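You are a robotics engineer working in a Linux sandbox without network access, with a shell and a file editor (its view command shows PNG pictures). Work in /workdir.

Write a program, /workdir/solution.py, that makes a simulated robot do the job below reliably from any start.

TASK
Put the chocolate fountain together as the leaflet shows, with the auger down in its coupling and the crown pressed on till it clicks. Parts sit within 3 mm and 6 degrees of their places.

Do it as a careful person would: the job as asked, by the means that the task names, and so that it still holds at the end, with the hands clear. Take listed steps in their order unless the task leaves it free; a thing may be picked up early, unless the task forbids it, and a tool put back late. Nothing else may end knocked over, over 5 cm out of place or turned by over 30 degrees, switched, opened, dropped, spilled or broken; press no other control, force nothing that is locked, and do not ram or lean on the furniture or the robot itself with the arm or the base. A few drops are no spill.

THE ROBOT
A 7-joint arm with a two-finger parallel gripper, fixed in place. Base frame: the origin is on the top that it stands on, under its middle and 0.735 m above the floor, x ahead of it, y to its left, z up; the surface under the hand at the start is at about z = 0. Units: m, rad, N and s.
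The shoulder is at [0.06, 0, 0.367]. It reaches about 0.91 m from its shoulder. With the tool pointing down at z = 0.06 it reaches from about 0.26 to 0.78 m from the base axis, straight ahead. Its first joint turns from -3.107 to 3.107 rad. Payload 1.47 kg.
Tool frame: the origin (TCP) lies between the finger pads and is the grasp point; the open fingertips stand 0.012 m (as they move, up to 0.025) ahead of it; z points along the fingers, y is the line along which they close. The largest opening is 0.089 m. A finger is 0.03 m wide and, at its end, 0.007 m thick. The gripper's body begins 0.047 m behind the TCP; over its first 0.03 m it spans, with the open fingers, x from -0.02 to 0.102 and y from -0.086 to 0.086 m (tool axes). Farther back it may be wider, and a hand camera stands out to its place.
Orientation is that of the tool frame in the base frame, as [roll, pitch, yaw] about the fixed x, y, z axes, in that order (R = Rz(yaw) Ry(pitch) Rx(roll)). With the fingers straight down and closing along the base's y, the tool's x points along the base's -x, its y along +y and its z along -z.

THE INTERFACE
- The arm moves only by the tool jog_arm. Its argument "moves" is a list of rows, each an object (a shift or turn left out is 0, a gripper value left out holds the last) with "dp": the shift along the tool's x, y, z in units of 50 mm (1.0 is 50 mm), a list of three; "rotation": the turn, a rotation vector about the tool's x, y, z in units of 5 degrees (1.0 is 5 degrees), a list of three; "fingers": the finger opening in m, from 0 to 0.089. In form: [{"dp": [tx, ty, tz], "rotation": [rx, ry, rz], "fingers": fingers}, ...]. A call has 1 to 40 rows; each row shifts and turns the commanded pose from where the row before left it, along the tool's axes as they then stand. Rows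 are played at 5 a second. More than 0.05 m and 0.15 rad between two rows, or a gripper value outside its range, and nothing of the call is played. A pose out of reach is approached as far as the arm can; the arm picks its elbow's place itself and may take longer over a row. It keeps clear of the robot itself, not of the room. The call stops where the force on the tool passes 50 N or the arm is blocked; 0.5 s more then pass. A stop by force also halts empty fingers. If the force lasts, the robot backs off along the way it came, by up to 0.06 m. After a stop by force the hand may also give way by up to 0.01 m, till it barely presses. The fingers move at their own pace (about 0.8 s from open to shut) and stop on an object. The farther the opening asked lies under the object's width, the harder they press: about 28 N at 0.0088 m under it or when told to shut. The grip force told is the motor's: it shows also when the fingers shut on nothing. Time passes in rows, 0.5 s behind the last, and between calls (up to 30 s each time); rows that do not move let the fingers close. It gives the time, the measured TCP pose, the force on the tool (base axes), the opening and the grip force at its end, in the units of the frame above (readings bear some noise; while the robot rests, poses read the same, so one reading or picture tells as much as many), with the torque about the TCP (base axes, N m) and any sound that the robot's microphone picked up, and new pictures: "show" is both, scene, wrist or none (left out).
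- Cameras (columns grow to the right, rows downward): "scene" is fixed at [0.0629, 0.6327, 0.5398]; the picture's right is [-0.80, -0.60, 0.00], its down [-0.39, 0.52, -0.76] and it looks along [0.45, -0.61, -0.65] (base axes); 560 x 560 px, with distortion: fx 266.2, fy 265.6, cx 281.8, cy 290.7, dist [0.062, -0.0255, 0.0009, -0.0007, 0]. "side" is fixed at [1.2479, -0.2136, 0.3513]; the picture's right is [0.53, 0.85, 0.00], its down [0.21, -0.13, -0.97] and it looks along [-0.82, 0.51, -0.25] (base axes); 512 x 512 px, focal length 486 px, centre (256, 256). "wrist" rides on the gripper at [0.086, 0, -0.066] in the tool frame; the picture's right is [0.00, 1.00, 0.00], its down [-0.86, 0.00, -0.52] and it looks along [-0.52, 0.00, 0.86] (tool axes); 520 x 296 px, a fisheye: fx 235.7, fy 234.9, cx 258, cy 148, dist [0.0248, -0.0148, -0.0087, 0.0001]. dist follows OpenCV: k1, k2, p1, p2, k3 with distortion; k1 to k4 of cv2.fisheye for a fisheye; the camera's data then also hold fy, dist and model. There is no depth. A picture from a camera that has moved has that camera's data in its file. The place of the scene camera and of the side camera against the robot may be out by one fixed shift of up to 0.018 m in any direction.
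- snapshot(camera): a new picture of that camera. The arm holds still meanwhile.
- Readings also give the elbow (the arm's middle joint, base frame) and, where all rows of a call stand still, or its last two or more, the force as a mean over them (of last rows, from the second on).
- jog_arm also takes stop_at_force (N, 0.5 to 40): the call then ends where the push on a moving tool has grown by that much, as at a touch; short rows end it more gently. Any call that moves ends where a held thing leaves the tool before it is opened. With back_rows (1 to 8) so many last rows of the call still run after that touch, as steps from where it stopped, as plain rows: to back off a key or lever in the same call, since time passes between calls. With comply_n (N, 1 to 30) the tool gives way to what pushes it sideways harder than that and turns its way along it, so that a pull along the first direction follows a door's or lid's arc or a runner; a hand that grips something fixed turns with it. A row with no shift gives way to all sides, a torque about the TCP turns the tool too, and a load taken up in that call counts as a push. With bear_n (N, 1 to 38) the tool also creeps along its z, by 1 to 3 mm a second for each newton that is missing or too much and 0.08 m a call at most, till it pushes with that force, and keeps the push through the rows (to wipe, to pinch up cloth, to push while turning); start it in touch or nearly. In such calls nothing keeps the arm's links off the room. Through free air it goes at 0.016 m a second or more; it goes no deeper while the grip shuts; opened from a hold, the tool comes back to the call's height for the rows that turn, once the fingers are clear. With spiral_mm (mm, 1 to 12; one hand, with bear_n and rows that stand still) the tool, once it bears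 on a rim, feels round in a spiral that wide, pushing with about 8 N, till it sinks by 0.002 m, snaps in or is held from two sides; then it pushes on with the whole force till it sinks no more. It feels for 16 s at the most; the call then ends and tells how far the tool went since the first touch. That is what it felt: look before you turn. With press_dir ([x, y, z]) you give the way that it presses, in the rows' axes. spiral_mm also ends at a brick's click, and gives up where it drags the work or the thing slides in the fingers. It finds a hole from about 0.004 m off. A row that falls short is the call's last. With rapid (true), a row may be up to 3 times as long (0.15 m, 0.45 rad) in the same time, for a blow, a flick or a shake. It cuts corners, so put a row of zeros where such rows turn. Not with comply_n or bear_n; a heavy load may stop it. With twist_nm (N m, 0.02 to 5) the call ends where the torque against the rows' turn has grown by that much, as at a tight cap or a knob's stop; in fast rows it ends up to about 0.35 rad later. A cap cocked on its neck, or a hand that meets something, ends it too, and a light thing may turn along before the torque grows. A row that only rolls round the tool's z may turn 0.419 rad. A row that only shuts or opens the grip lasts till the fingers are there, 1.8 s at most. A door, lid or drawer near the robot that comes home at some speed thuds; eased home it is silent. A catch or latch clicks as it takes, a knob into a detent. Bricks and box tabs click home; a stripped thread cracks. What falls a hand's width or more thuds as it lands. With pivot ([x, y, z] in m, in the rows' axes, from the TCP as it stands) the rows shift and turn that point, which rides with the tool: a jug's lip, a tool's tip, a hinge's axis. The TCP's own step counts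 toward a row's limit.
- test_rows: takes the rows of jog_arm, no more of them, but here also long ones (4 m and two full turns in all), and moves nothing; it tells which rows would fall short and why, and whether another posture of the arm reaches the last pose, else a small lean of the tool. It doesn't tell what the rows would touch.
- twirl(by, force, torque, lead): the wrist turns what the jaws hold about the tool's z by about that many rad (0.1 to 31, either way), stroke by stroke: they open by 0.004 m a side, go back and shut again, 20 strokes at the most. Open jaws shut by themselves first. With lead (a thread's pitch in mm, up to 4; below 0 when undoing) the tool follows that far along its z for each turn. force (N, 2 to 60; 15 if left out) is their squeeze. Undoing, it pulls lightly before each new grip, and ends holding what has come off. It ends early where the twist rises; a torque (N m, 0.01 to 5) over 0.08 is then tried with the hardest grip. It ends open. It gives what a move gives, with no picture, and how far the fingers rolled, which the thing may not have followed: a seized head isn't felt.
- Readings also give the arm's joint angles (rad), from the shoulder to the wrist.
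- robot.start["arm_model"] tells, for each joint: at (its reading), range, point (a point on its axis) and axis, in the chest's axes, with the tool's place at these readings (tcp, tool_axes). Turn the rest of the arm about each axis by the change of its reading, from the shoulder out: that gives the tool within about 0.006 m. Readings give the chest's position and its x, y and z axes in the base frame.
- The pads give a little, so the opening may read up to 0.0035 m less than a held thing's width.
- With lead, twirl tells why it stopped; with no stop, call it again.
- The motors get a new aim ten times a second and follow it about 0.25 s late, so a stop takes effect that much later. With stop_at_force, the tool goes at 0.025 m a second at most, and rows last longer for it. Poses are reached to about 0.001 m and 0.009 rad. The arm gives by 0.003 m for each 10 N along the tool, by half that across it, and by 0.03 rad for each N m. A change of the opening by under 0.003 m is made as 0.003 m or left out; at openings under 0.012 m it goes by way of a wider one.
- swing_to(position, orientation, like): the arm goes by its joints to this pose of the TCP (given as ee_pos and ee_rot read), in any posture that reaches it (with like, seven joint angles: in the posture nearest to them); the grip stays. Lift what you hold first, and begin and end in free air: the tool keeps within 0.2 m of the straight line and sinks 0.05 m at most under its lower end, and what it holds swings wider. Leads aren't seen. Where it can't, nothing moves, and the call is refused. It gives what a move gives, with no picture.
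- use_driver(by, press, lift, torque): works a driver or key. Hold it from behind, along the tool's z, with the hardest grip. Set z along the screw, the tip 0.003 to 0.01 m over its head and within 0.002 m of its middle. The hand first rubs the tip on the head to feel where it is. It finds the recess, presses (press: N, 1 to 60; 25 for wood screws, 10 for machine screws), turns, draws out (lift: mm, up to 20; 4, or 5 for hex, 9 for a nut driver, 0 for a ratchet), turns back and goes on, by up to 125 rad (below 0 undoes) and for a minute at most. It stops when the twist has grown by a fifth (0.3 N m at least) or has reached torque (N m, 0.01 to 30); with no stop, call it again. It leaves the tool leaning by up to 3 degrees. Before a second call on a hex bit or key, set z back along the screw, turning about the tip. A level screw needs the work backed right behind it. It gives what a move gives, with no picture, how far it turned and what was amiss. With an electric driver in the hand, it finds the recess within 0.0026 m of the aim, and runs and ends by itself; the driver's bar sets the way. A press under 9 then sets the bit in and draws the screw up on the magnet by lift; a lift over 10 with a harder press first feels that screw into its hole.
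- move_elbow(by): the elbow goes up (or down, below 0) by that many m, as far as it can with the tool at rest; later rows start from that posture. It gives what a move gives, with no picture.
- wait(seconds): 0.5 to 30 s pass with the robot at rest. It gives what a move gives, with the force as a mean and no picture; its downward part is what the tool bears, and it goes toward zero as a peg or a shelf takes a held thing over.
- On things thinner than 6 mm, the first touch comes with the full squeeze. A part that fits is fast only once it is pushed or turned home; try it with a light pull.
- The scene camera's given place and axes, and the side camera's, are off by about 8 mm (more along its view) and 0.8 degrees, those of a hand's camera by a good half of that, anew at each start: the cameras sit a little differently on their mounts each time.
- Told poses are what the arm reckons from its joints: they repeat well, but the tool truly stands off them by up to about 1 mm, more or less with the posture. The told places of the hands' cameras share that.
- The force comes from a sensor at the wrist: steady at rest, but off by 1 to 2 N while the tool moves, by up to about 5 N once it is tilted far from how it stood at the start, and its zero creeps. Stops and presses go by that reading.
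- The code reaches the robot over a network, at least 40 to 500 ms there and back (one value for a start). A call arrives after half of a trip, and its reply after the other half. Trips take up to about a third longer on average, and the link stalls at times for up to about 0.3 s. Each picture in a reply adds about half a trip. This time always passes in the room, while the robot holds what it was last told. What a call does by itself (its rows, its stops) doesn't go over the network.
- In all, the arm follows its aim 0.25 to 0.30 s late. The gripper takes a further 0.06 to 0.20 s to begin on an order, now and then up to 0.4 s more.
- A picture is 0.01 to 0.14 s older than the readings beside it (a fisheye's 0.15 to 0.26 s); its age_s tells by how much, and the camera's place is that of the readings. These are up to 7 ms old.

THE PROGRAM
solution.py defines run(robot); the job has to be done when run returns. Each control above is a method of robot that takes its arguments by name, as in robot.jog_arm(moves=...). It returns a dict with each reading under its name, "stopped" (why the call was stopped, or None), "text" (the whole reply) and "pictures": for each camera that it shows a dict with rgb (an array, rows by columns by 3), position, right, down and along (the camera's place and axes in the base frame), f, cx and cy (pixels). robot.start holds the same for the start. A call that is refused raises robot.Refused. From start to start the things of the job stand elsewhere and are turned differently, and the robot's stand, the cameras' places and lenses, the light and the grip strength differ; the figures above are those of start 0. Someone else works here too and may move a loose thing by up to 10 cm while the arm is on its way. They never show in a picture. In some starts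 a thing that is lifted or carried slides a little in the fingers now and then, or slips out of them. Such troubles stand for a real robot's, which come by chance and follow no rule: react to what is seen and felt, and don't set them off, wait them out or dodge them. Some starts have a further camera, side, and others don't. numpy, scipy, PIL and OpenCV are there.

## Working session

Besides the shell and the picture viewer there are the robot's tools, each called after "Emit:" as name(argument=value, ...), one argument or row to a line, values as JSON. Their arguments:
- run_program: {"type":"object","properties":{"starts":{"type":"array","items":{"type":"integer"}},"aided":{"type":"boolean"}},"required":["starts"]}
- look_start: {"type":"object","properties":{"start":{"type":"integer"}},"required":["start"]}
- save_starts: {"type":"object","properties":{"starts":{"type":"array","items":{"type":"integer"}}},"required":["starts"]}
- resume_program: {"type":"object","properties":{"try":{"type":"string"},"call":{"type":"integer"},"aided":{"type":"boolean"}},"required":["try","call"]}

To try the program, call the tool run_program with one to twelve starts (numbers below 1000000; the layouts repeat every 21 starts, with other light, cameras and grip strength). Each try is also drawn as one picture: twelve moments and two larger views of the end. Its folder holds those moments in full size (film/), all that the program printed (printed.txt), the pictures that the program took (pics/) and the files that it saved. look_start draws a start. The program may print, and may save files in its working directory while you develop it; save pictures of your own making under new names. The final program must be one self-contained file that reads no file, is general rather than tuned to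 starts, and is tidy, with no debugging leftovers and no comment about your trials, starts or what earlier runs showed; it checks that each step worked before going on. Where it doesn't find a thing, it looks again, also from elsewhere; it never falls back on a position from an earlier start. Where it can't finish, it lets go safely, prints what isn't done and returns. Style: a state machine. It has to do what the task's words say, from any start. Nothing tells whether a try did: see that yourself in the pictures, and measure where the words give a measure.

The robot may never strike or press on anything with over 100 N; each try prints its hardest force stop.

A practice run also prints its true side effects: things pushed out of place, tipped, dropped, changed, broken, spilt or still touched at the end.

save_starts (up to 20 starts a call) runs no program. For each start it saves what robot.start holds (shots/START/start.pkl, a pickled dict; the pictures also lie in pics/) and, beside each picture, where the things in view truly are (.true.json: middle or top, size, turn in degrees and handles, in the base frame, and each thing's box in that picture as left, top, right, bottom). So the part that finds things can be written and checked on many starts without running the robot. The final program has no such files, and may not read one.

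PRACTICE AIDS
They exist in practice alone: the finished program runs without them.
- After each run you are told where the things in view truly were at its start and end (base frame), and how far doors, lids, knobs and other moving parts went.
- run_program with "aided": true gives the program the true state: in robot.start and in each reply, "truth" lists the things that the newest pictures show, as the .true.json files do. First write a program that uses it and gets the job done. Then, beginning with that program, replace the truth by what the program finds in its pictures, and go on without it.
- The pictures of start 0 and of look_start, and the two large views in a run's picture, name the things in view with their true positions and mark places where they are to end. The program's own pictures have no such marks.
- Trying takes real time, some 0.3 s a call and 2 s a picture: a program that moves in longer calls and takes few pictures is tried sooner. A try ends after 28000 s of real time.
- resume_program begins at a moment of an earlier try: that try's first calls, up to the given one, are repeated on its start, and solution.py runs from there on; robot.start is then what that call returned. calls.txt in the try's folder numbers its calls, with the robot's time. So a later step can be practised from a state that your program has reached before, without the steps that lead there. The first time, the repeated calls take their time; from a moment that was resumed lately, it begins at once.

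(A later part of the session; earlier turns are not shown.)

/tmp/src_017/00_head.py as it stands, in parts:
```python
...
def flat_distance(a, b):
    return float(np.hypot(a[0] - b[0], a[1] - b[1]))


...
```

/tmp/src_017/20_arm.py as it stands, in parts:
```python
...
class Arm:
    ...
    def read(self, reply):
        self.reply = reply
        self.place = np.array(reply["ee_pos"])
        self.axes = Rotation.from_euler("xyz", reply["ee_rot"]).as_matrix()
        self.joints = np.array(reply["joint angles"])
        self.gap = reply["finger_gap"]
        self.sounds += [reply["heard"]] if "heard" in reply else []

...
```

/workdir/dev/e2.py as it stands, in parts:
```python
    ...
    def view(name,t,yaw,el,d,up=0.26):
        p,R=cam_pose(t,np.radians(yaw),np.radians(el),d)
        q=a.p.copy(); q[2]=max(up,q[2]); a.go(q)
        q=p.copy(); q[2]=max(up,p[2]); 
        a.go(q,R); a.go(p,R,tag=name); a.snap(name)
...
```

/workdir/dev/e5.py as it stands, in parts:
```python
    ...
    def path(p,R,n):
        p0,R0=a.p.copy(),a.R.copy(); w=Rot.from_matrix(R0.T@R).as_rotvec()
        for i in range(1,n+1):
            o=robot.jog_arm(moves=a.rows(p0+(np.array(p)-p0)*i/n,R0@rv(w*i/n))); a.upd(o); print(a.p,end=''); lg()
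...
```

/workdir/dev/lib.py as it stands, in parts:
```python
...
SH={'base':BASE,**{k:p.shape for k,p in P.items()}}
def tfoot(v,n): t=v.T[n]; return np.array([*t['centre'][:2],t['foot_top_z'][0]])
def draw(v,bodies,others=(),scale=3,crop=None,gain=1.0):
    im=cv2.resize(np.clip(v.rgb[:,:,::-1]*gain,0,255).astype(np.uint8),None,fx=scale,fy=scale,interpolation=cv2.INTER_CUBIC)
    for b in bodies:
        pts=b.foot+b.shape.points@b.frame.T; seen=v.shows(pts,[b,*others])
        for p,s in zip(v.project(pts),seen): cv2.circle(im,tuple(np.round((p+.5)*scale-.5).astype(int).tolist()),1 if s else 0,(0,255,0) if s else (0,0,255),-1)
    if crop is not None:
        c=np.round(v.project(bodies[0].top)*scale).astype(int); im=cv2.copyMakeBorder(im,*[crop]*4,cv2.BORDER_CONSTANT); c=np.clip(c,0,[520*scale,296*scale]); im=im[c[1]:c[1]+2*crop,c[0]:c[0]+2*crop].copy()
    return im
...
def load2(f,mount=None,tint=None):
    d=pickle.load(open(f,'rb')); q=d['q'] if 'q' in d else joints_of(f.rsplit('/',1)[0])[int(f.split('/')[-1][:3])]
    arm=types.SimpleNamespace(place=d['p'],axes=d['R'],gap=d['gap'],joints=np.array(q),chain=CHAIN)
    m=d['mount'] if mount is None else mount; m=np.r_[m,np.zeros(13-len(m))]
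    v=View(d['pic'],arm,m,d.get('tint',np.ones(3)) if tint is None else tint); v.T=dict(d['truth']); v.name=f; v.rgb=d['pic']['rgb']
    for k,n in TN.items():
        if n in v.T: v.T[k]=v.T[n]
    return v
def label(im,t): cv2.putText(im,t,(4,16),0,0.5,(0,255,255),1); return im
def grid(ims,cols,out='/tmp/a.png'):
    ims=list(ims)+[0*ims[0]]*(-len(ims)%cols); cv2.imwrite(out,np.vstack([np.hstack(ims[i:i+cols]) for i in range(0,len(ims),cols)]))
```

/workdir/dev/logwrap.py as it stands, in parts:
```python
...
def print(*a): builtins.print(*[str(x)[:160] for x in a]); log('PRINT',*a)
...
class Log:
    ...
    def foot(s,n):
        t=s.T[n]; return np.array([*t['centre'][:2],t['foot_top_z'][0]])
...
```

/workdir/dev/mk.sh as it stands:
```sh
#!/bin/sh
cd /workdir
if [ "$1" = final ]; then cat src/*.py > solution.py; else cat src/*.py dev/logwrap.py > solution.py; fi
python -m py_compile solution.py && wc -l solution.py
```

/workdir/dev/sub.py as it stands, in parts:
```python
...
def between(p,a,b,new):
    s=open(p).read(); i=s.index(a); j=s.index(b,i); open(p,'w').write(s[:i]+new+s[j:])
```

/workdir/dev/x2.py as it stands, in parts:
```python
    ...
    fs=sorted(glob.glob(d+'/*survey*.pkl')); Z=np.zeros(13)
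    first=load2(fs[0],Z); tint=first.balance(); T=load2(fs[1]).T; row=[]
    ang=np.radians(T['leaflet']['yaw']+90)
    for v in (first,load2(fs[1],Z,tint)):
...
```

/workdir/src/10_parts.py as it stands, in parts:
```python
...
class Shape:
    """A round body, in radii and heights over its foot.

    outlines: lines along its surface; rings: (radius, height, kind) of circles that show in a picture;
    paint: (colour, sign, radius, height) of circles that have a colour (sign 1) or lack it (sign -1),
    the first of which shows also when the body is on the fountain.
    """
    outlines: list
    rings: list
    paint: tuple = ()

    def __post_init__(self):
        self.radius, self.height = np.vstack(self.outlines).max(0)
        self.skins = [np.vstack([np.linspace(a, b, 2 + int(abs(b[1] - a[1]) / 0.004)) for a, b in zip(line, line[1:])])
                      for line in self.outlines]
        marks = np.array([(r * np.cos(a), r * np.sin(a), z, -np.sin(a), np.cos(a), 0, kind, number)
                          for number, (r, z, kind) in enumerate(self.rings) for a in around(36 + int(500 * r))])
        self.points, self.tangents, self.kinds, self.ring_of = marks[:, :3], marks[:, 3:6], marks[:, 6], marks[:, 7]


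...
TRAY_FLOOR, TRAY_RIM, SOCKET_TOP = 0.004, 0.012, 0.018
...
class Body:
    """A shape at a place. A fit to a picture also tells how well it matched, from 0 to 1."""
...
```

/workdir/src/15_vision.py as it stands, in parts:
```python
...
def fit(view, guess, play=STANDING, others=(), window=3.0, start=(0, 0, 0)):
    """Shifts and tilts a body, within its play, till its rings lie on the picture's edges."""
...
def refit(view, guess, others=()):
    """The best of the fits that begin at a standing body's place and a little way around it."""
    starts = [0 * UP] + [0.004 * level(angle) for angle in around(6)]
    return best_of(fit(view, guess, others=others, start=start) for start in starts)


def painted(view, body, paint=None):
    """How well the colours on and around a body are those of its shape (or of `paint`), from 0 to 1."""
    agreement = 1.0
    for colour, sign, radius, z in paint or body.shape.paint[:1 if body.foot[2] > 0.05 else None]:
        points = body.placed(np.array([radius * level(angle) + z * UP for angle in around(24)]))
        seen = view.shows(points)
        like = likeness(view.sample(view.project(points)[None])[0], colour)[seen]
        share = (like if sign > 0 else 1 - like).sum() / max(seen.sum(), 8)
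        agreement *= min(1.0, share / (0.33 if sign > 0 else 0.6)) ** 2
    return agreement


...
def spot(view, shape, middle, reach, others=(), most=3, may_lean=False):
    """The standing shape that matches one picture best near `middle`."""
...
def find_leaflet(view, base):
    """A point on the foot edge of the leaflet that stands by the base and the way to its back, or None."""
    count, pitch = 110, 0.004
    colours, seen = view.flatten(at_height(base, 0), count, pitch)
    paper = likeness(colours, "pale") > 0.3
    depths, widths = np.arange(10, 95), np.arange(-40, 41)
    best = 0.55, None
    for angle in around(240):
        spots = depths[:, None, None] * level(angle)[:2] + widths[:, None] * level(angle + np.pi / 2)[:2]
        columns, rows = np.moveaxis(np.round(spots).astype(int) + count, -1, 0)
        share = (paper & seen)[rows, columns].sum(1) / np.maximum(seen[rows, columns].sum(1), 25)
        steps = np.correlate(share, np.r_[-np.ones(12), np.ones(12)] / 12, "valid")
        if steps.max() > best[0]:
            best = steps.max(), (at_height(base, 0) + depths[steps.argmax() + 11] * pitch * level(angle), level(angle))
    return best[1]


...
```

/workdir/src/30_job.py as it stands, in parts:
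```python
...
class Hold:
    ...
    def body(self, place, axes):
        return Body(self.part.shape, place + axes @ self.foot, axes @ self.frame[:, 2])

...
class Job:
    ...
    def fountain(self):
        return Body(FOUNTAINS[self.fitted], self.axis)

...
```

```bash
cd /workdir && export OMP_NUM_THREADS=1 && sed -i "s/T=load2(fs\[1\]).T; row=\[\]/T={**load2(fs[-1]).T,**load2(fs[1]).T}; row=[]/; s/ang=np.radians(T\['leaflet'\]\['yaw'\]+90)/ang=np.radians(T.get('leaflet',T['base'])['yaw']+90)/" dev/x2.py && python dev/x2.py
```

```text
015_start1   s 0.89/0.74  -1 0.17 | p 0.96/0.52  -1 0.18 | s 0.93/0.47  -1 0.17 | p 0.96/0.49  -1 0.17 | base 0.19 70
015_start10  s 0.91/0.58   2 0.19 | p 0.92/0.57  -1 0.19 | s 0.91/0.47  -1 0.19 | p 0.94/0.47  -1 0.19 | base 0.70 8
015_start11  s 0.86/0.48   0 0.18 | p 0.89/0.54   0 0.18 | s 0.90/0.47   0 0.17 | p 0.93/0.49   0 0.17 | base 0.72 7
015_start12  s 0.89/0.48   1 0.19 | p 0.91/0.52   1 0.19 | s 0.90/0.45   1 0.19 | p 0.91/0.50   1 0.19 | base 0.42 10
015_start18  s 0.87/0.46   2 0.18 | p 0.86/0.49   2 0.18 | s 0.89/0.55  -1 0.19 | p 0.90/0.47  -1 0.19 | base 0.73 8
015_start4   s 0.86/0.71  -1 0.18 | p 0.91/0.49  -1 0.19 | s 0.90/0.72  -1 0.18 | p 0.91/0.47  -1 0.18 | base 0.68 2
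015_start8   s 0.90/0.52   0 0.18 | p 0.95/0.47   0 0.18 | s 0.92/0.41   0 0.18 | p 0.95/0.44   0 0.18 | base 0.59 1
015_start9   s 0.89/0.49  -1 0.18 | p 0.94/0.40  -1 0.18 | s 0.91/0.65  -1 0.18 | p 0.92/0.46  -1 0.18 | base 0.70 4
016_start13  s 0.91/0.46  -1 0.16 | p 0.92/0.47  -1 0.17 | s 0.92/0.45  -1 0.18 | p 0.94/0.47  -1 0.18 | base 0.65 9
016_start14  s 0.80/0.39   0 0.18 | p 0.83/0.39   0 0.18 | s 0.84/0.59   0 0.19 | p 0.84/0.49   3 0.19 | base 0.62 4
016_start15  s 0.90/0.46  -1 0.19 | p 0.92/0.44  -1 0.19 | s 0.91/0.45  -1 0.20 | p 0.92/0.46  -1 0.20 | base 0.64 8
016_start16  s 0.89/0.54  -1 0.17 | p 0.92/0.50  -1 0.17 | s 0.92/0.50   2 0.17 | p 0.91/0.50   2 0.17 | base 0.71 5
016_start17  s 0.89/0.61  -1 0.17 | p 0.94/0.48  -1 0.17 | s 0.92/0.56  -1 0.17 | p 0.94/0.46  -1 0.17 | base 0.61 1
016_start19  s 0.85/0.51   0 0.19 | p 0.91/0.49   0 0.19 | s 0.91/0.47   0 0.19 | p 0.95/0.45   0 0.19 | base 0.76 5
016_start2   s 0.92/0.91   0 0.19 | p 0.91/0.49   0 0.19 | s 0.92/0.51   0 0.18 | p 0.91/0.48   0 0.18 | base 0.74 10
016_start20  s 0.87/0.61   1 0.17 | p 0.88/0.50   1 0.18 | s 0.90/0.54   1 0.18 | p 0.92/0.50   1 0.18 | base 0.71 3
016_start4   s 0.86/0.75  -1 0.19 | p 0.90/0.48  -1 0.19 | s 0.89/0.75  -1 0.18 | p 0.91/0.48  -1 0.18 | base 0.70 3
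016_start6   s 0.89/0.47  -2 0.18 | p 0.90/0.47  -2 0.18 | s 0.89/0.46  -2 0.18 | p 0.92/0.46  -2 0.18 | base 0.53 6
016_start7   s 0.82/0.48  -2 0.17 | p 0.83/0.52  -2 0.18 | s 0.91/0.73   1 0.18 | p 0.90/0.48   1 0.18 | base 0.60 6
016_start8   s 0.90/0.61   0 0.18 | p 0.94/0.47   0 0.18 | s 0.92/0.42   0 0.18 | p 0.96/0.44   0 0.18 | base 0.63 2
017_start21  s 0.86/0.57   1 0.18 | p 0.90/0.52   1 0.19 | s 0.92/0.56   1 0.18 | p 0.91/0.50   1 0.18 | base 0.55 9
017_start24  s 0.90/0.58   1 0.18 | p 0.91/0.48  -2 0.18 | s 0.91/0.44   1 0.17 | p 0.92/0.48   1 0.18 | base 0.64 5
017_start26  s 0.91/0.49   1 0.18 | p 0.93/0.40   1 0.18 | s 0.93/0.40   1 0.18 | p 0.92/0.47   1 0.18 | base 0.69 12
017_start28  s 0.81/0.48  -2 0.18 | p 0.85/0.49  -2 0.18 | s 0.90/0.43   1 0.18 | p 0.92/0.47   1 0.18 | base 0.80 1
017_start29  s 0.68/0.54   0 0.17 | p 0.95/0.47   0 0.18 | s 0.64/0.44   0 0.18 | p 0.96/0.45   0 0.18 | base 0.64 4
017_start30  s 0.90/0.54   2 0.18 | p 0.92/0.41   2 0.18 | s 0.89/0.61  -1 0.18 | p 0.90/0.46  -1 0.18 | base 0.45 4
017_start33  s 0.89/0.44   1 0.18 | p 0.90/0.45   1 0.18 | s 0.90/0.44  -2 0.18 | p 0.91/0.47   1 0.18 | base 0.61 8
017_start35  s 0.85/0.46   0 0.18 | p 0.84/0.44   0 0.18 | s 0.84/0.42   0 0.18 | p 0.84/0.46   0 0.18 | base 0.62 4
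017_start38  s 0.89/0.66  -1 0.17 | p 0.92/0.64  -1 0.18 | s 0.84/0.54  -1 0.16 | p 0.92/0.58  -1 0.16 | base 0.25 43
017_start39  s 0.87/0.45   2 0.17 | p 0.90/0.47   2 0.18 | s 0.88/0.41  -1 0.18 | p 0.90/0.46  -1 0.18 | base 0.69 7
017_start40  s 0.84/0.48   0 0.20 | p 0.89/0.51   0 0.20 | s 0.93/0.48   0 0.18 | p 0.92/0.50   0 0.18 | base 0.71 10
017_start41  s 0.85/0.54   1 0.18 | p 0.87/0.49   1 0.18 | s 0.79/0.58   1 0.18 | p 0.85/0.53  -2 0.19 | base 0.63 6
```

```bash
cd /workdir && export OMP_NUM_THREADS=1 && sed -i 's/best = 0.55, None/best = 0.68, None/' src/15_vision.py && cat > dev/x3.py <<'E'
"""first grasp view of a part in all runs: spot at the true place"""
exec(open('/workdir/dev/lib.py').read())
ims=[]
for n in sys.argv[2:]:
    row=[]
    for d in sorted(glob.glob('runs/'+sys.argv[1])):
        fs=sorted(glob.glob(d+f'/*grasp_{n}.pkl'))
        if not fs: continue
        v=load2(fs[0]); foot=tfoot(v,n); foot[2]=TRAY_FLOOR
        b=spot(v,SH[n],foot,0.03,(),5,n=='auger'); r=fit(v,b)
        row.append('%s:%.2f'%(d.split('start')[1],b.match)+('(%.0f)'%(1000*flat_distance(b.foot,foot)) if flat_distance(b.foot,foot)>0.003 else ''))
        if b.match<0.4:
            r=refit(v,Body(SH[n],foot))
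            ims.append(label(draw(v,[r],crop=200,scale=3),'%s %s %.2f '%(d[5:],n[:3],r.match)+' '.join('%.2f'%painted(v,r,[p]) for p in r.shape.paint)))
    print(n,*row)
if ims: grid(ims[:20],5)
E
python dev/x3.py '01[67]*' basin coupling auger tower sieve large medium small crown
```

```text
basin 13:0.79 14:0.55 15:0.79 16:0.84 17:0.83 19:0.84 2:0.75 20:0.81 4:0.73 6:0.75 7:0.79 8:0.83 21:0.34(5) 24:0.66 26:0.81 28:0.79 29:0.85 30:0.84 33:0.83 35:0.71 38:0.82 39:0.82 40:0.71
coupling 13:0.80 15:0.72 16:0.72 17:0.74 2:0.72 20:0.82 4:0.77 6:0.72 7:0.71 8:0.81 21:0.73(4) 24:0.69 26:0.72 28:0.81 29:0.77 30:0.73 33:0.83 35:0.72 38:0.71 39:0.74 40:0.76
auger 13:0.66 15:0.68 16:0.70 17:0.69 2:0.69 20:0.67 4:0.70 6:0.70 7:0.69 24:0.66 26:0.75 28:0.75 29:0.70 30:0.59 33:0.65 35:0.58 38:0.61 39:0.66 40:0.68
tower 13:0.59 15:0.70 16:0.70 17:0.69 2:0.00(43) 20:0.00(41) 4:0.64 6:0.62 24:0.64 26:0.57 28:0.62 29:0.67 30:0.22 33:0.22 35:0.66 38:0.66 39:0.67 40:0.67
sieve 13:0.63 15:0.58 16:0.60 2:0.61 4:0.66 6:0.47 24:0.57 26:0.61 28:0.62 29:0.59 30:0.59 33:0.66 35:0.57 38:0.62 39:0.68 40:0.55
large 13:0.65 15:0.66 16:0.68 2:0.74 4:0.70 6:0.64 24:0.70 26:0.75 28:0.70 29:0.70 30:0.67 33:0.66 35:0.61 38:0.66 39:0.62 40:0.66
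medium 13:0.65 15:0.61 16:0.59 2:0.59 4:0.58 6:0.68 24:0.44 26:0.68 28:0.61 29:0.61 30:0.65 33:0.62 35:0.64 38:0.62 39:0.66 40:0.59
small 13:0.61 15:0.58 16:0.64 2:0.69 4:0.66 6:0.63 24:0.61 26:0.59 28:0.67 29:0.68 30:0.62 33:0.62 35:0.72 38:0.72 39:0.64 40:0.66
crown 13:0.73 15:0.80 16:0.76 2:0.83 4:0.78 6:0.53 24:0.69 26:0.82 28:0.83 29:0.76 30:0.86 33:0.74 35:0.80 38:0.75 39:0.81 40:0.79
```

View /tmp/a.png

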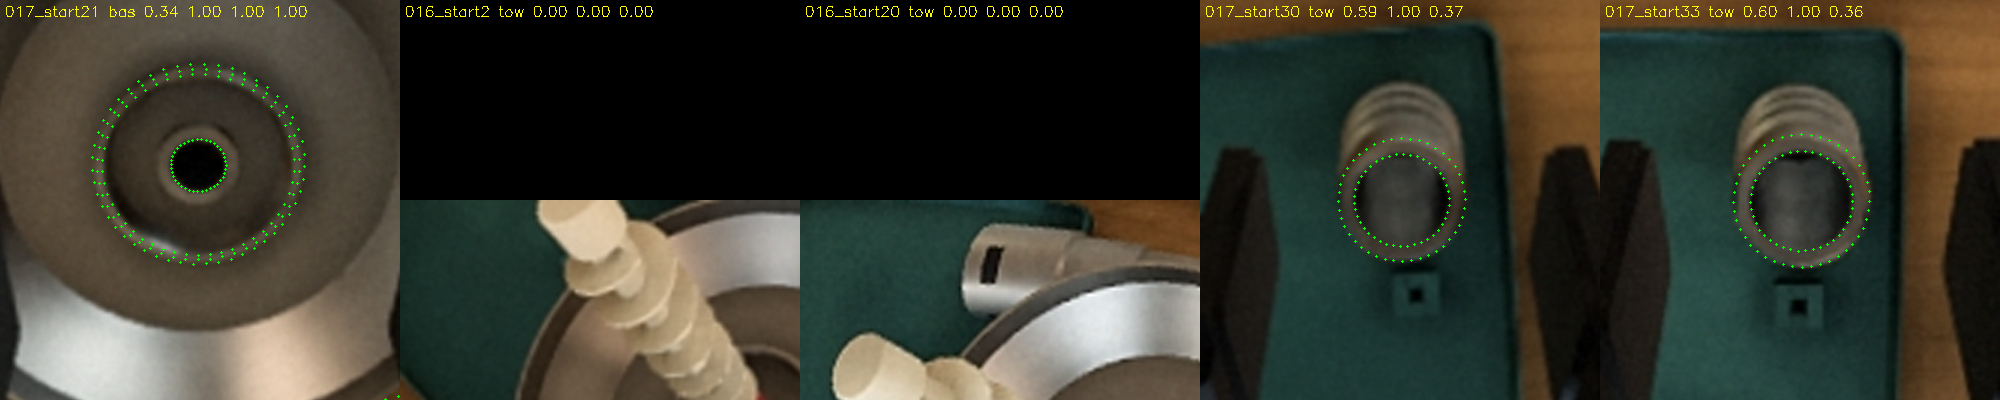

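```bash
cd /workdir && export OMP_NUM_THREADS=1 && cat > /tmp/e.py <<'E'
import sys; sys.path.insert(0,'dev'); from sub import *
between('src/15_vision.py','def painted(','        points = body.placed','''def painted(view, body, paint=None):
    """How well the colours on and around a body are those of its shape (or of `paint`), from 0 to 1.

    From near by, and on the fountain, only the body's own colour counts.
    """
    agreement, plain = 1.0, body.foot[2] > 0.05 or np.linalg.norm(body.top - view.eye) < 0.19
    for colour, sign, radius, z in paint or body.shape.paint[:1 if plain else None]:
''')
sub('src/10_parts.py',[("""(sign -1),
    the first of which shows also when the body is on the fountain.""","""(sign -1),
    the body's own colour first.""")])
E
python /tmp/e.py; python dev/x3.py '01[67]*' coupling auger tower; (timeout 500 python dev/x1.py '017_*' > /tmp/f1.txt 2>&1 & timeout 500 python dev/x1.py '016_*' > /tmp/f2.txt 2>&1; wait); cat /tmp/f1.txt /tmp/f2.txt | sed 's/old.*new/new/; s/axis.*\]\] n/n/'; dev/mk.sh
```

```text
coupling 13:0.80 15:0.72 16:0.72 17:0.74 2:0.72 20:0.82 4:0.77 6:0.72 7:0.71 8:0.81 21:0.73(4) 24:0.69 26:0.72 28:0.81 29:0.77 30:0.73 33:0.83 35:0.72 38:0.71 39:0.74 40:0.76
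auger 13:0.66 15:0.68 16:0.70 17:0.69 2:0.69 20:0.67 4:0.70 6:0.70 7:0.69 24:0.66 26:0.75 28:0.75 29:0.70 30:0.59 33:0.65 35:0.58 38:0.61 39:0.66 40:0.68
tower 13:0.65 15:0.70 16:0.70 17:0.69 2:0.00(43) 20:0.00(41) 4:0.64 6:0.62 24:0.64 26:0.70 28:0.62 29:0.67 30:0.60 33:0.62 35:0.66 38:0.66 39:0.67 40:0.67
017_start21 0.55 0.47 new [ 0.6 -0.6 -0. ] n 9 worst 2.8 27s
017_start24 0.64 0.59 new [0.3 0.1 0.6] n 9 worst 1.5 24s
017_start26 0.69 0.47 new [ 0.2 -0.3  0.1] n 9 worst 1.1 23s
017_start28 0.80 0.59 new [-0.  -0.1  0.5] n 9 worst 1.2 24s
017_start29 0.64 0.44 new [ 0.1 -0.2 -0.1] n 9 worst 1.6 23s
017_start30 0.45 0.48 new [ 0.2  0.1 -0.7] n 9 worst 2.4 23s
017_start33 0.61 0.53 new [ 0.1  0.  -0.3] n 9 worst 1.0 24s
017_start35 0.62 0.46 new [ 0.5  0.2 -0.5] n 9 worst 1.5 23s
017_start38 0.73 0.44 new [ 0.1 -0.   0. ] n 9 worst 1.3 23s
017_start39 0.69 0.48 new [ 0.4  0.3 -0.2] n 9 worst 0.5 26s
017_start40 0.71 0.62 new [-0.2  0.   0.2] n 9 worst 0.8 24s
016_start13 0.65 0.41 new [ 0.2 -0.1 -0. ] n 9 worst 0.7 25s
016_start14 0.61 0.44 new [-0.  -0.5  0.3] n 9 worst 2.3 24s
016_start15 0.64 0.53 new [0.4 0.  0.3] n 9 worst 0.9 24s
016_start16 0.71 0.53 new [ 0.  -0.   0.6] n 9 worst 1.1 21s
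016_start17 0.61 0.57 new [-0.   0.   0.4] n 9 worst 1.4 22s
016_start19 0.76 0.64 new [ 0.2 -0.4  0.1] n 9 worst 1.9 22s
016_start2 0.74 0.54 new [0.5 0.2 0.1] n 8 worst 2.1 25s
016_start20 0.71 0.52 new [ 0.  -0.   0.1] n 8 worst 0.9 23s
016_start4 0.70 0.43 new [ 0.5  0.1 -0.1] n 9 worst 2.3 28s
016_start6 0.53 0.44 new [ 0.6  0.1 -0.6] n 9 worst 1.3 26s
016_start7 0.60 0.47 new [-0.3 -0.2 -0.2] n 9 worst 1.3 26s
016_start8 0.63 0.48 new [ 0.6 -0.2 -0.7] n 9 worst 1.5 23s
1558 solution.py
```

Emit:
run_program(
  starts=[41,21,22,23,25,27,31,32,34,36,37,116],
  aided=true,
)

```text
start 41: the program ran to its end; ended at 592 s after 399 calls; force stops 0; side effects: none; picture: runs/019_start41/film.png
truly, at the start (base frame, m): chocolate fountain base middle [0.46, 0.26, 0.05], turned 0.0 degrees; fountain basin middle [0.138, 0.307, 0.023], turned 0.0 degrees; drive coupling middle [0.252, 0.224, 0.017], turned 117.0 degrees; auger middle [0.29, 0.282, 0.071], turned 0.0 degrees; fountain tower middle [0.29, 0.362, 0.084], turned 0.0 degrees; lump sieve middle [0.736, 0.219, 0.017], turned 0.0 degrees; large tier middle [0.655, 0.337, 0.019], turned 0.0 degrees; medium tier middle [0.805, 0.347, 0.019], turned 0.0 degrees; small tier middle [0.63, 0.212, 0.019], turned 0.0 degrees; fountain crown middle [0.838, 0.217, 0.019], turned 0.0 degrees; basin tray middle [0.19, 0.287, 0.008], turned 0.0 degrees; chocolate fountain leaflet middle [0.411, 0.531, 0.133], turned -1.0 degrees
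truly, at the end (base frame, m): chocolate fountain base middle [0.46, 0.26, 0.05], turned 0.0 degrees; fountain basin middle [0.461, 0.26, 0.094], turned -15.0 degrees; drive coupling middle [0.46, 0.26, 0.1], turned 91.0 degrees; auger middle [0.46, 0.26, 0.168], turned 1.0 degrees; fountain tower middle [0.461, 0.26, 0.159], turned 4.0 degrees; lump sieve middle [0.462, 0.259, 0.092], turned 79.0 degrees; large tier middle [0.461, 0.26, 0.128], turned 0.0 degrees; medium tier middle [0.461, 0.26, 0.163], turned 34.0 degrees; small tier middle [0.461, 0.26, 0.2], turned 44.0 degrees; fountain crown middle [0.461, 0.26, 0.244], turned 49.0 degrees; chocolate fountain leaflet middle [0.411, 0.531, 0.133], turned -1.0 degrees; tier tray middle [0.73, 0.287, 0.006], turned 0.0 degrees; basin tray middle [0.19, 0.287, 0.008], turned 0.0 degrees
truly, parts that move: kitchen tap lever turns from 0 (shut) to 40 (open) degrees: -0 at the start, -0 to -0 on the way, -0 at the end
survey, basin: not to be seen: crown
carry, tower: the fountain is not where it was
The fountain is together and its crown has clicked.

start 21: the program ran to its end; ended at 703 s after 562 calls; force stops 0; side effects: none; picture: runs/019_start21/film.png
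truly, at the start (base frame, m): chocolate fountain base middle [0.46, 0.26, 0.05], turned 0.0 degrees; fountain basin middle [0.138, 0.307, 0.023], turned 0.0 degrees; drive coupling middle [0.296, 0.179, 0.017], turned -6.0 degrees; auger middle [0.29, 0.282, 0.071], turned 0.0 degrees; fountain tower middle [0.29, 0.362, 0.084], turned 0.0 degrees; lump sieve middle [0.736, 0.219, 0.017], turned 0.0 degrees; large tier middle [0.655, 0.337, 0.019], turned 0.0 degrees; medium tier middle [0.805, 0.347, 0.019], turned 0.0 degrees; small tier middle [0.63, 0.212, 0.019], turned 0.0 degrees; fountain crown middle [0.838, 0.217, 0.019], turned 0.0 degrees; basin tray middle [0.19, 0.287, 0.008], turned 0.0 degrees; chocolate fountain leaflet middle [0.46, 0.542, 0.133], turned -4.0 degrees
truly, at the end (base frame, m): chocolate fountain base middle [0.46, 0.26, 0.05], turned 0.0 degrees; fountain basin middle [0.46, 0.26, 0.094], turned -60.0 degrees; drive coupling middle [0.46, 0.26, 0.1], turned 87.0 degrees; auger middle [0.46, 0.26, 0.168], turned -5.0 degrees; fountain tower middle [0.461, 0.26, 0.159], turned 0.0 degrees; lump sieve middle [0.461, 0.259, 0.092], turned 56.0 degrees; large tier middle [0.461, 0.26, 0.127], turned 0.0 degrees; medium tier middle [0.461, 0.26, 0.163], turned 31.0 degrees; small tier middle [0.461, 0.26, 0.2], turned 40.0 degrees; fountain crown middle [0.461, 0.26, 0.244], turned 119.0 degrees; chocolate fountain leaflet middle [0.46, 0.542, 0.133], turned -4.0 degrees; tier tray middle [0.73, 0.287, 0.006], turned 0.0 degrees; basin tray middle [0.19, 0.287, 0.008], turned 0.0 degrees
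seat, auger: a move was stopped: it fell short
seat, auger: a move was stopped: it fell short
seat, auger: a move was stopped: it fell short
put_back, auger: a move was stopped: it fell short
put_back, auger: a move was stopped: it fell short
seat, auger: a move was stopped: it fell short
seat, auger: a move was stopped: it fell short
The fountain is together and its crown has clicked.

start 22: the program ran to its end; ended at 560 s after 349 calls; force stops 0; side effects: none; picture: runs/019_start22/film.png
truly, at the start (base frame, m): chocolate fountain base middle [0.26, -0.41, 0.05], turned -90.0 degrees; fountain basin middle [0.301, -0.069, 0.023], turned -90.0 degrees; drive coupling middle [0.175, -0.16, 0.017], turned -90.0 degrees; auger middle [0.276, -0.221, 0.071], turned -90.0 degrees; fountain tower middle [0.356, -0.221, 0.084], turned -90.0 degrees; lump sieve middle [0.217, -0.686, 0.017], turned -90.0 degrees; large tier middle [0.334, -0.604, 0.019], turned -90.0 degrees; medium tier middle [0.345, -0.754, 0.019], turned -90.0 degrees; small tier middle [0.209, -0.58, 0.019], turned -90.0 degrees; fountain crown middle [0.216, -0.788, 0.019], turned -90.0 degrees; chocolate fountain leaflet middle [0.536, -0.452, 0.133], turned -89.0 degrees; basin tray middle [0.281, -0.121, 0.008], turned -90.0 degrees; kitchen tap lever middle [0.775, -0.377, 0.247], turned to -0.0 degrees (shut 0.0, open 40.0)
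truly, at the end (base frame, m): chocolate fountain base middle [0.26, -0.41, 0.05], turned -90.0 degrees; fountain basin middle [0.26, -0.41, 0.094], turned -119.0 degrees; drive coupling middle [0.26, -0.41, 0.1], turned -180.0 degrees; auger middle [0.26, -0.41, 0.168], turned -89.0 degrees; fountain tower middle [0.259, -0.41, 0.159], turned -135.0 degrees; lump sieve middle [0.258, -0.41, 0.092], turned -44.0 degrees; large tier middle [0.259, -0.41, 0.128], turned -95.0 degrees; medium tier middle [0.259, -0.41, 0.164], turned -72.0 degrees; small tier middle [0.259, -0.41, 0.199], turned -45.0 degrees; fountain crown middle [0.259, -0.41, 0.244], turned -39.0 degrees; chocolate fountain leaflet middle [0.536, -0.452, 0.133], turned -89.0 degrees; tier tray middle [0.285, -0.679, 0.006], turned -90.0 degrees; basin tray middle [0.281, -0.121, 0.008], turned -90.0 degrees
truly, parts that move: kitchen tap lever turns from 0 (shut) to 40 (open) degrees: -0 at the start, -0 to -0 on the way, -0 at the end; kitchen tap spout turns from 0 (shut) to 60 (open) degrees: 0 at the start, 0 to 0 on the way, 0 at the end
carry, large tier: a swing was stopped: the held thing left the tool; the commanded pose is now the measured one
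The fountain is together and its crown has clicked.

start 23: the program ran to its end; ended at 482 s after 351 calls; force stops 0; side effects: none; picture: runs/019_start23/film.png
truly, at the start (base frame, m): chocolate fountain base middle [0.41, 0.26, 0.05], turned 0.0 degrees; fountain basin middle [0.088, 0.307, 0.023], turned 0.0 degrees; drive coupling middle [0.239, 0.192, 0.017], turned -72.0 degrees; auger middle [0.24, 0.282, 0.071], turned 0.0 degrees; fountain tower middle [0.24, 0.362, 0.084], turned 0.0 degrees; lump sieve middle [0.677, 0.214, 0.017], turned 0.0 degrees; large tier middle [0.596, 0.332, 0.019], turned 0.0 degrees; medium tier middle [0.746, 0.342, 0.019], turned 0.0 degrees; small tier middle [0.571, 0.207, 0.019], turned 0.0 degrees; fountain crown middle [0.779, 0.212, 0.019], turned 0.0 degrees; basin tray middle [0.14, 0.287, 0.008], turned 0.0 degrees; chocolate fountain leaflet middle [0.438, 0.539, 0.133], turned -3.0 degrees
truly, at the end (base frame, m): chocolate fountain base middle [0.41, 0.259, 0.05], turned 0.0 degrees; fountain basin middle [0.41, 0.259, 0.094], turned -95.0 degrees; drive coupling middle [0.41, 0.259, 0.1], turned -89.0 degrees; auger middle [0.41, 0.259, 0.168], turned 4.0 degrees; fountain tower middle [0.411, 0.259, 0.159], turned -31.0 degrees; lump sieve middle [0.411, 0.258, 0.092], turned 60.0 degrees; large tier middle [0.411, 0.259, 0.128], turned 14.0 degrees; medium tier middle [0.411, 0.259, 0.164], turned 14.0 degrees; small tier middle [0.411, 0.259, 0.199], turned 59.0 degrees; fountain crown middle [0.411, 0.259, 0.244], turned 15.0 degrees; chocolate fountain leaflet middle [0.438, 0.539, 0.133], turned -3.0 degrees; tier tray middle [0.671, 0.282, 0.006], turned 0.0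 degrees; basin tray middle [0.14, 0.287, 0.008], turned 0.0 degrees
truly, parts that move: kitchen tap lever turns from 0 (shut) to 40 (open) degrees: -0 at the start, -0 to -0 on the way, -0 at the end
grasp, drive coupling: it has moved
The fountain is together and its crown has clicked.

start 25: the program ran to its end; ended at 955 s after 603 calls; force stops 0; side effects: none; picture: runs/019_start25/film.png
truly, at the start (base frame, m): chocolate fountain base middle [0.46, 0.26, 0.05], turned 0.0 degrees; fountain basin middle [0.138, 0.307, 0.023], turned 0.0 degrees; drive coupling middle [0.285, 0.196, 0.017], turned -95.0 degrees; auger middle [0.29, 0.282, 0.071], turned 0.0 degrees; fountain tower middle [0.29, 0.362, 0.084], turned 0.0 degrees; lump sieve middle [0.736, 0.219, 0.017], turned 0.0 degrees; large tier middle [0.655, 0.337, 0.019], turned 0.0 degrees; medium tier middle [0.805, 0.347, 0.019], turned 0.0 degrees; small tier middle [0.63, 0.212, 0.019], turned 0.0 degrees; fountain crown middle [0.838, 0.217, 0.019], turned 0.0 degrees; chocolate fountain leaflet middle [0.449, 0.543, 0.133], turned -5.0 degrees; basin tray middle [0.19, 0.287, 0.008], turned 0.0 degrees
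truly, at the end (base frame, m): chocolate fountain base middle [0.46, 0.26, 0.05], turned 0.0 degrees; fountain basin middle [0.46, 0.26, 0.094], turned -59.0 degrees; drive coupling middle [0.46, 0.26, 0.1], turned -178.0 degrees; auger middle [0.46, 0.26, 0.168], turned 1.0 degrees; fountain tower middle [0.46, 0.26, 0.159], turned 2.0 degrees; lump sieve middle [0.459, 0.26, 0.092], turned 79.0 degrees; large tier middle [0.46, 0.26, 0.127], turned 0.0 degrees; medium tier middle [0.46, 0.26, 0.163], turned 31.0 degrees; small tier middle [0.456, 0.256, 0.23], turned 35.0 degrees; fountain crown middle [0.838, 0.217, 0.019], turned 0.0 degrees; tier tray middle [0.73, 0.287, 0.006], turned 0.0 degrees; chocolate fountain leaflet middle [0.449, 0.543, 0.133], turned -5.0 degrees
truly, parts that move: kitchen tap lever turns from 0 (shut) to 40 (open) degrees: -0 at the start, -0 to -0 on the way, -0 at the end; kitchen tap spout turns from 0 (shut) to 60 (open) degrees: 0 at the start, 0 to 0 on the way, 0 at the end
seat, small tier: a move was stopped: stopped in row 2: the held thing left the tool; the commanded pose is now the measured one
search, small tier: it is not to be seen
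search, small tier: it is not to be seen
search, small tier: it is not to be seen
search, small tier: it is not to be seen
search, small tier: it is not to be seen
search, small tier: it is not to be seen
search, small tier: it is not to be seen
search, small tier: it is not to be seen
search, small tier: it is not to be seen
Not done: the small tier is not fitted, the crown is not fitted

start 27: the program ran to its end; ended at 637 s after 407 calls; force stops 0; side effects: none; picture: runs/019_start27/film.png
truly, at the start (base frame, m): chocolate fountain base middle [0.49, -0.21, 0.05], turned -180.0 degrees; fountain basin middle [0.812, -0.257, 0.023], turned 180.0 degrees; drive coupling middle [0.693, -0.154, 0.017], turned 8.0 degrees; auger middle [0.66, -0.232, 0.071], turned 180.0 degrees; fountain tower middle [0.66, -0.312, 0.084], turned 180.0 degrees; lump sieve middle [0.214, -0.169, 0.017], turned 180.0 degrees; large tier middle [0.295, -0.287, 0.019], turned 180.0 degrees; medium tier middle [0.145, -0.297, 0.019], turned -180.0 degrees; small tier middle [0.32, -0.162, 0.019], turned -180.0 degrees; fountain crown middle [0.112, -0.167, 0.019], turned -180.0 degrees; tier tray middle [0.22, -0.237, 0.006], turned -180.0 degrees; basin tray middle [0.76, -0.237, 0.008], turned 180.0 degrees
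truly, at the end (base frame, m): chocolate fountain base middle [0.49, -0.209, 0.05], turned -180.0 degrees; fountain basin middle [0.49, -0.21, 0.094], turned 79.0 degrees; drive coupling middle [0.489, -0.209, 0.1], turned -1.0 degrees; auger middle [0.489, -0.21, 0.168], turned 177.0 degrees; fountain tower middle [0.49, -0.21, 0.159], turned 175.0 degrees; lump sieve middle [0.49, -0.21, 0.092], turned -15.0 degrees; large tier middle [0.49, -0.21, 0.128], turned -178.0 degrees; medium tier middle [0.491, -0.209, 0.163], turned -36.0 degrees; small tier middle [0.49, -0.21, 0.199], turned -156.0 degrees; fountain crown middle [0.49, -0.21, 0.244], turned 135.0 degrees; chocolate fountain leaflet middle [0.455, -0.494, 0.133], turned -178.0 degrees; tier tray middle [0.22, -0.237, 0.006], turned 180.0 degrees
truly, parts that move: kitchen tap lever turns from 0 (shut) to 40 (open) degrees: -0 at the start, -0 to -0 on the way, -0 at the end; kitchen tap spout turns from 0 (shut) to 60 (open) degrees: 0 at the start, 0 to 0 on the way, 0 at the end
carry, medium tier: a swing was stopped: the held thing left the tool; the commanded pose is now the measured one
carry, small tier: a swing was stopped: the held thing left the tool; the commanded pose is now the measured one
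The fountain is together and its crown has clicked.

start 31: the program ran to its end; ended at 505 s after 367 calls; force stops 0; side effects: none; picture: runs/019_start31/film.png
truly, at the start (base frame, m): chocolate fountain base middle [0.41, 0.26, 0.05], turned 0.0 degrees; fountain basin middle [0.088, 0.307, 0.023], turned 0.0 degrees; drive coupling middle [0.226, 0.175, 0.017], turned 100.0 degrees; auger middle [0.24, 0.282, 0.071], turned 0.0 degrees; fountain tower middle [0.24, 0.362, 0.084], turned 0.0 degrees; lump sieve middle [0.686, 0.219, 0.017], turned 0.0 degrees; large tier middle [0.605, 0.337, 0.019], turned 0.0 degrees; medium tier middle [0.755, 0.347, 0.019], turned 0.0 degrees; small tier middle [0.58, 0.212, 0.019], turned 0.0 degrees; fountain crown middle [0.788, 0.217, 0.019], turned 0.0 degrees; tier tray middle [0.68, 0.287, 0.006], turned 0.0 degrees
truly, at the end (base frame, m): chocolate fountain base middle [0.41, 0.26, 0.05], turned 0.0 degrees; fountain basin middle [0.411, 0.26, 0.094], turned -94.0 degrees; drive coupling middle [0.41, 0.26, 0.1], turned 90.0 degrees; auger middle [0.411, 0.259, 0.168], turned 0.0 degrees; fountain tower middle [0.411, 0.259, 0.159], turned -35.0 degrees; lump sieve middle [0.412, 0.26, 0.092], turned 63.0 degrees; large tier middle [0.411, 0.26, 0.128], turned 3.0 degrees; medium tier middle [0.411, 0.259, 0.164], turned 0.0 degrees; small tier middle [0.411, 0.259, 0.2], turned 15.0 degrees; fountain crown middle [0.411, 0.259, 0.244], turned 16.0 degrees; chocolate fountain leaflet middle [0.404, 0.542, 0.133], turned 4.0 degrees; tier tray middle [0.68, 0.287, 0.006], turned 0.0 degrees; basin tray middle [0.14, 0.287, 0.008], turned 0.0 degrees
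carry, large tier: a swing was stopped: the held thing left the tool; the commanded pose is now the measured one
lift, crown: a move was stopped: stopped in row 3: the held thing left the tool; the commanded pose is now the measured one
The fountain is together and its crown has clicked.

start 32: the program ran to its end; ended at 452 s after 323 calls; force stops 0; side effects: none; picture: runs/019_start32/film.png
truly, at the start (base frame, m): chocolate fountain base middle [0.509, -0.141, 0.05], turned -45.0 degrees; fountain basin middle [0.315, 0.119, 0.023], turned -45.0 degrees; drive coupling middle [0.275, -0.005, 0.017], turned 16.0 degrees; auger middle [0.404, -0.006, 0.071], turned -45.0 degrees; fountain tower middle [0.461, 0.051, 0.084], turned -45.0 degrees; lump sieve middle [0.675, -0.366, 0.017], turned -45.0 degrees; large tier middle [0.701, -0.225, 0.019], turned -45.0 degrees; medium tier middle [0.815, -0.324, 0.019], turned -45.0 degrees; small tier middle [0.595, -0.296, 0.019], turned -45.0 degrees; fountain crown middle [0.746, -0.439, 0.019], turned -45.0 degrees; basin tray middle [0.337, 0.069, 0.008], turned -45.0 degrees
truly, at the end (base frame, m): chocolate fountain base middle [0.509, -0.141, 0.05], turned -45.0 degrees; fountain basin middle [0.509, -0.141, 0.094], turned -120.0 degrees; drive coupling middle [0.509, -0.141, 0.1], turned -45.0 degrees; auger middle [0.508, -0.141, 0.168], turned -45.0 degrees; fountain tower middle [0.509, -0.141, 0.159], turned -105.0 degrees; lump sieve middle [0.508, -0.14, 0.092], turned 15.0 degrees; large tier middle [0.509, -0.141, 0.127], turned -45.0 degrees; medium tier middle [0.509, -0.141, 0.163], turned -15.0 degrees; small tier middle [0.509, -0.141, 0.2], turned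 0.0 degrees; fountain crown middle [0.509, -0.141, 0.244], turned -1.0 degrees; chocolate fountain leaflet middle [0.708, 0.044, 0.133], turned -45.0 degrees; basin tray middle [0.337, 0.069, 0.008], turned -45.0 degrees; tier tray middle [0.719, -0.313, 0.006], turned -45.0 degrees
truly, parts that move: kitchen tap lever turns from 0 (shut) to 40 (open) degrees: -0 at the start, -0 to -0 on the way, -0 at the end; kitchen tap spout turns from 0 (shut) to 60 (open) degrees: 0 at the start, 0 to 0 on the way, 0 at the end
The fountain is together and its crown has clicked.

start 34: the program ran to its end; ended at 498 s after 344 calls; force stops 0; side effects: none; picture: runs/019_start34/film.png
truly, at the start (base frame, m): chocolate fountain base middle [0.49, -0.21, 0.05], turned -180.0 degrees; fountain basin middle [0.812, -0.257, 0.023], turned 180.0 degrees; drive coupling middle [0.718, -0.149, 0.017], turned 66.0 degrees; auger middle [0.66, -0.232, 0.071], turned 180.0 degrees; fountain tower middle [0.66, -0.312, 0.084], turned 180.0 degrees; lump sieve middle [0.214, -0.169, 0.017], turned 180.0 degrees; large tier middle [0.295, -0.287, 0.019], turned 180.0 degrees; medium tier middle [0.145, -0.297, 0.019], turned -180.0 degrees; small tier middle [0.32, -0.162, 0.019], turned -180.0 degrees; fountain crown middle [0.112, -0.167, 0.019], turned -180.0 degrees
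truly, at the end (base frame, m): chocolate fountain base middle [0.514, -0.131, 0.05], turned 178.0 degrees; fountain basin middle [0.514, -0.131, 0.094], turned 75.0 degrees; drive coupling middle [0.514, -0.131, 0.1], turned 88.0 degrees; auger middle [0.514, -0.131, 0.168], turned 178.0 degrees; fountain tower middle [0.514, -0.132, 0.159], turned -163.0 degrees; lump sieve middle [0.512, -0.133, 0.092], turned 48.0 degrees; large tier middle [0.514, -0.133, 0.127], turned -165.0 degrees; medium tier middle [0.514, -0.132, 0.163], turned -165.0 degrees; small tier middle [0.514, -0.133, 0.199], turned -134.0 degrees; fountain crown middle [0.514, -0.132, 0.244], turned 150.0 degrees; chocolate fountain leaflet middle [0.45, -0.489, 0.133], turned -176.0 degrees; basin tray middle [0.76, -0.237, 0.008], turned 180.0 degrees; tier tray middle [0.22, -0.237, 0.006], turned 180.0 degrees
truly, parts that move: kitchen tap lever turns from 0 (shut) to 40 (open) degrees: -0 at the start, -0 to -0 on the way, -0 at the end
The fountain is together and its crown has clicked.

start 36: the program ran to its end; ended at 439 s after 328 calls; force stops 0; side effects: none; picture: runs/019_start36/film.png
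truly, at the start (base frame, m): chocolate fountain base middle [0.49, -0.21, 0.05], turned -180.0 degrees; fountain basin middle [0.812, -0.257, 0.023], turned 180.0 degrees; drive coupling middle [0.688, -0.174, 0.017], turned -158.0 degrees; auger middle [0.66, -0.232, 0.071], turned 180.0 degrees; fountain tower middle [0.66, -0.312, 0.084], turned 180.0 degrees; lump sieve middle [0.214, -0.169, 0.017], turned 180.0 degrees; large tier middle [0.295, -0.287, 0.019], turned 180.0 degrees; medium tier middle [0.145, -0.297, 0.019], turned -180.0 degrees; small tier middle [0.32, -0.162, 0.019], turned -180.0 degrees; fountain crown middle [0.112, -0.167, 0.019], turned -180.0 degrees; plug middle [0.08, -0.696, 0.191], turned 0.0 degrees; tier tray middle [0.22, -0.237, 0.006], turned -180.0 degrees
truly, at the end (base frame, m): chocolate fountain base middle [0.49, -0.21, 0.05], turned -180.0 degrees; fountain basin middle [0.49, -0.21, 0.094], turned 76.0 degrees; drive coupling middle [0.49, -0.21, 0.1], turned 179.0 degrees; auger middle [0.49, -0.21, 0.168], turned 177.0 degrees; fountain tower middle [0.491, -0.211, 0.159], turned 180.0 degrees; lump sieve middle [0.491, -0.21, 0.092], turned -15.0 degrees; large tier middle [0.491, -0.211, 0.127], turned -180.0 degrees; medium tier middle [0.491, -0.211, 0.163], turned 180.0 degrees; small tier middle [0.491, -0.211, 0.199], turned -150.0 degrees; fountain crown middle [0.491, -0.211, 0.244], turned 135.0 degrees; chocolate fountain leaflet middle [0.518, -0.493, 0.133], turned -179.0 degrees; tier tray middle [0.22, -0.237, 0.006], turned 180.0 degrees
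truly, parts that move: kitchen tap lever turns from 0 (shut) to 40 (open) degrees: -0 at the start, -0 to -0 on the way, -0 at the end; kitchen tap spout turns from 0 (shut) to 60 (open) degrees: 0 at the start, 0 to 0 on the way, 0 at the end
The fountain is together and its crown has clicked.

start 37: the program ran to its end; ended at 446 s after 324 calls; force stops 0; side effects: none; picture: runs/019_start37/film.png
truly, at the start (base frame, m): chocolate fountain base middle [0.509, -0.141, 0.05], turned -45.0 degrees; fountain basin middle [0.293, 0.132, 0.023], turned -44.0 degrees; drive coupling middle [0.31, -0.055, 0.017], turned 136.0 degrees; auger middle [0.384, 0.008, 0.071], turned -44.0 degrees; fountain tower middle [0.44, 0.065, 0.084], turned -44.0 degrees; lump sieve middle [0.675, -0.366, 0.017], turned -45.0 degrees; large tier middle [0.701, -0.225, 0.019], turned -45.0 degrees; medium tier middle [0.815, -0.324, 0.019], turned -45.0 degrees; small tier middle [0.595, -0.296, 0.019], turned -45.0 degrees; fountain crown middle [0.738, -0.426, 0.019], turned -48.0 degrees; basin tray middle [0.316, 0.081, 0.008], turned -44.0 degrees
truly, at the end (base frame, m): chocolate fountain base middle [0.554, -0.078, 0.05], turned -43.0 degrees; fountain basin middle [0.554, -0.078, 0.094], turned -44.0 degrees; drive coupling middle [0.554, -0.078, 0.1], turned 46.0 degrees; auger middle [0.554, -0.078, 0.168], turned -45.0 degrees; fountain tower middle [0.554, -0.078, 0.159], turned -90.0 degrees; lump sieve middle [0.554, -0.077, 0.092], turned 30.0 degrees; large tier middle [0.554, -0.078, 0.127], turned -30.0 degrees; medium tier middle [0.554, -0.077, 0.164], turned -15.0 degrees; small tier middle [0.554, -0.078, 0.2], turned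 15.0 degrees; fountain crown middle [0.554, -0.078, 0.244], turned -3.0 degrees; chocolate fountain leaflet middle [0.656, 0.093, 0.133], turned -44.0 degrees; tier tray middle [0.719, -0.313, 0.006], turned -45.0 degrees; basin tray middle [0.316, 0.081, 0.008], turned -44.0 degrees
truly, parts that move: kitchen tap lever turns from 0 (shut) to 40 (open) degrees: -0 at the start, -0 to -0 on the way, -0 at the end; kitchen tap spout turns from 0 (shut) to 60 (open) degrees: 0 at the start, 0 to 0 on the way, 0 at the end
The fountain is together and its crown has clicked.

start 116: the program ran to its end; ended at 551 s after 383 calls; force stops 0; side effects: none; picture: runs/019_start116/film.png
truly, at the start (base frame, m): chocolate fountain base middle [0.509, -0.141, 0.05], turned -45.0 degrees; fountain basin middle [0.315, 0.119, 0.023], turned -45.0 degrees; drive coupling middle [0.275, -0.005, 0.017], turned 16.0 degrees; auger middle [0.404, -0.006, 0.071], turned -45.0 degrees; fountain tower middle [0.461, 0.051, 0.084], turned -45.0 degrees; lump sieve middle [0.675, -0.366, 0.017], turned -45.0 degrees; large tier middle [0.701, -0.225, 0.019], turned -45.0 degrees; medium tier middle [0.815, -0.324, 0.019], turned -45.0 degrees; small tier middle [0.595, -0.296, 0.019], turned -45.0 degrees; fountain crown middle [0.746, -0.439, 0.019], turned -45.0 degrees; basin tray middle [0.337, 0.069, 0.008], turned -45.0 degrees; chocolate fountain leaflet middle [0.708, 0.044, 0.133], turned -45.0 degrees; kitchen tap lever middle [0.85, 0.246, 0.247], turned to -0.0 degrees (shut 0.0, open 40.0)
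truly, at the end (base frame, m): chocolate fountain base middle [0.509, -0.141, 0.05], turned -45.0 degrees; fountain basin middle [0.509, -0.141, 0.094], turned -120.0 degrees; drive coupling middle [0.509, -0.141, 0.1], turned -47.0 degrees; auger middle [0.509, -0.141, 0.168], turned -48.0 degrees; fountain tower middle [0.509, -0.141, 0.159], turned -74.0 degrees; lump sieve middle [0.509, -0.14, 0.092], turned 14.0 degrees; large tier middle [0.509, -0.141, 0.127], turned -47.0 degrees; medium tier middle [0.51, -0.141, 0.163], turned -15.0 degrees; small tier middle [0.509, -0.141, 0.2], turned -31.0 degrees; fountain crown middle [0.509, -0.141, 0.244], turned -30.0 degrees; chocolate fountain leaflet middle [0.708, 0.044, 0.133], turned -45.0 degrees; basin tray middle [0.337, 0.069, 0.008], turned -45.0 degrees; tier tray middle [0.719, -0.313, 0.006], turned -45.0 degrees
truly, parts that move: kitchen tap lever turns from 0 (shut) to 40 (open) degrees: -0 at the start, -0 to -0 on the way, -0 at the end; kitchen tap spout turns from 0 (shut) to 60 (open) degrees: 0 at the start, 0 to 0 on the way, 0 at the end
carry, large tier: a swing was stopped: the held thing left the tool; the commanded pose is now the measured one
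lift, small tier: a move was stopped: stopped in row 3: the held thing left the tool; the commanded pose is now the measured one
grasp, crown: it is not where it was
The fountain is together and its crown has clicked.
```

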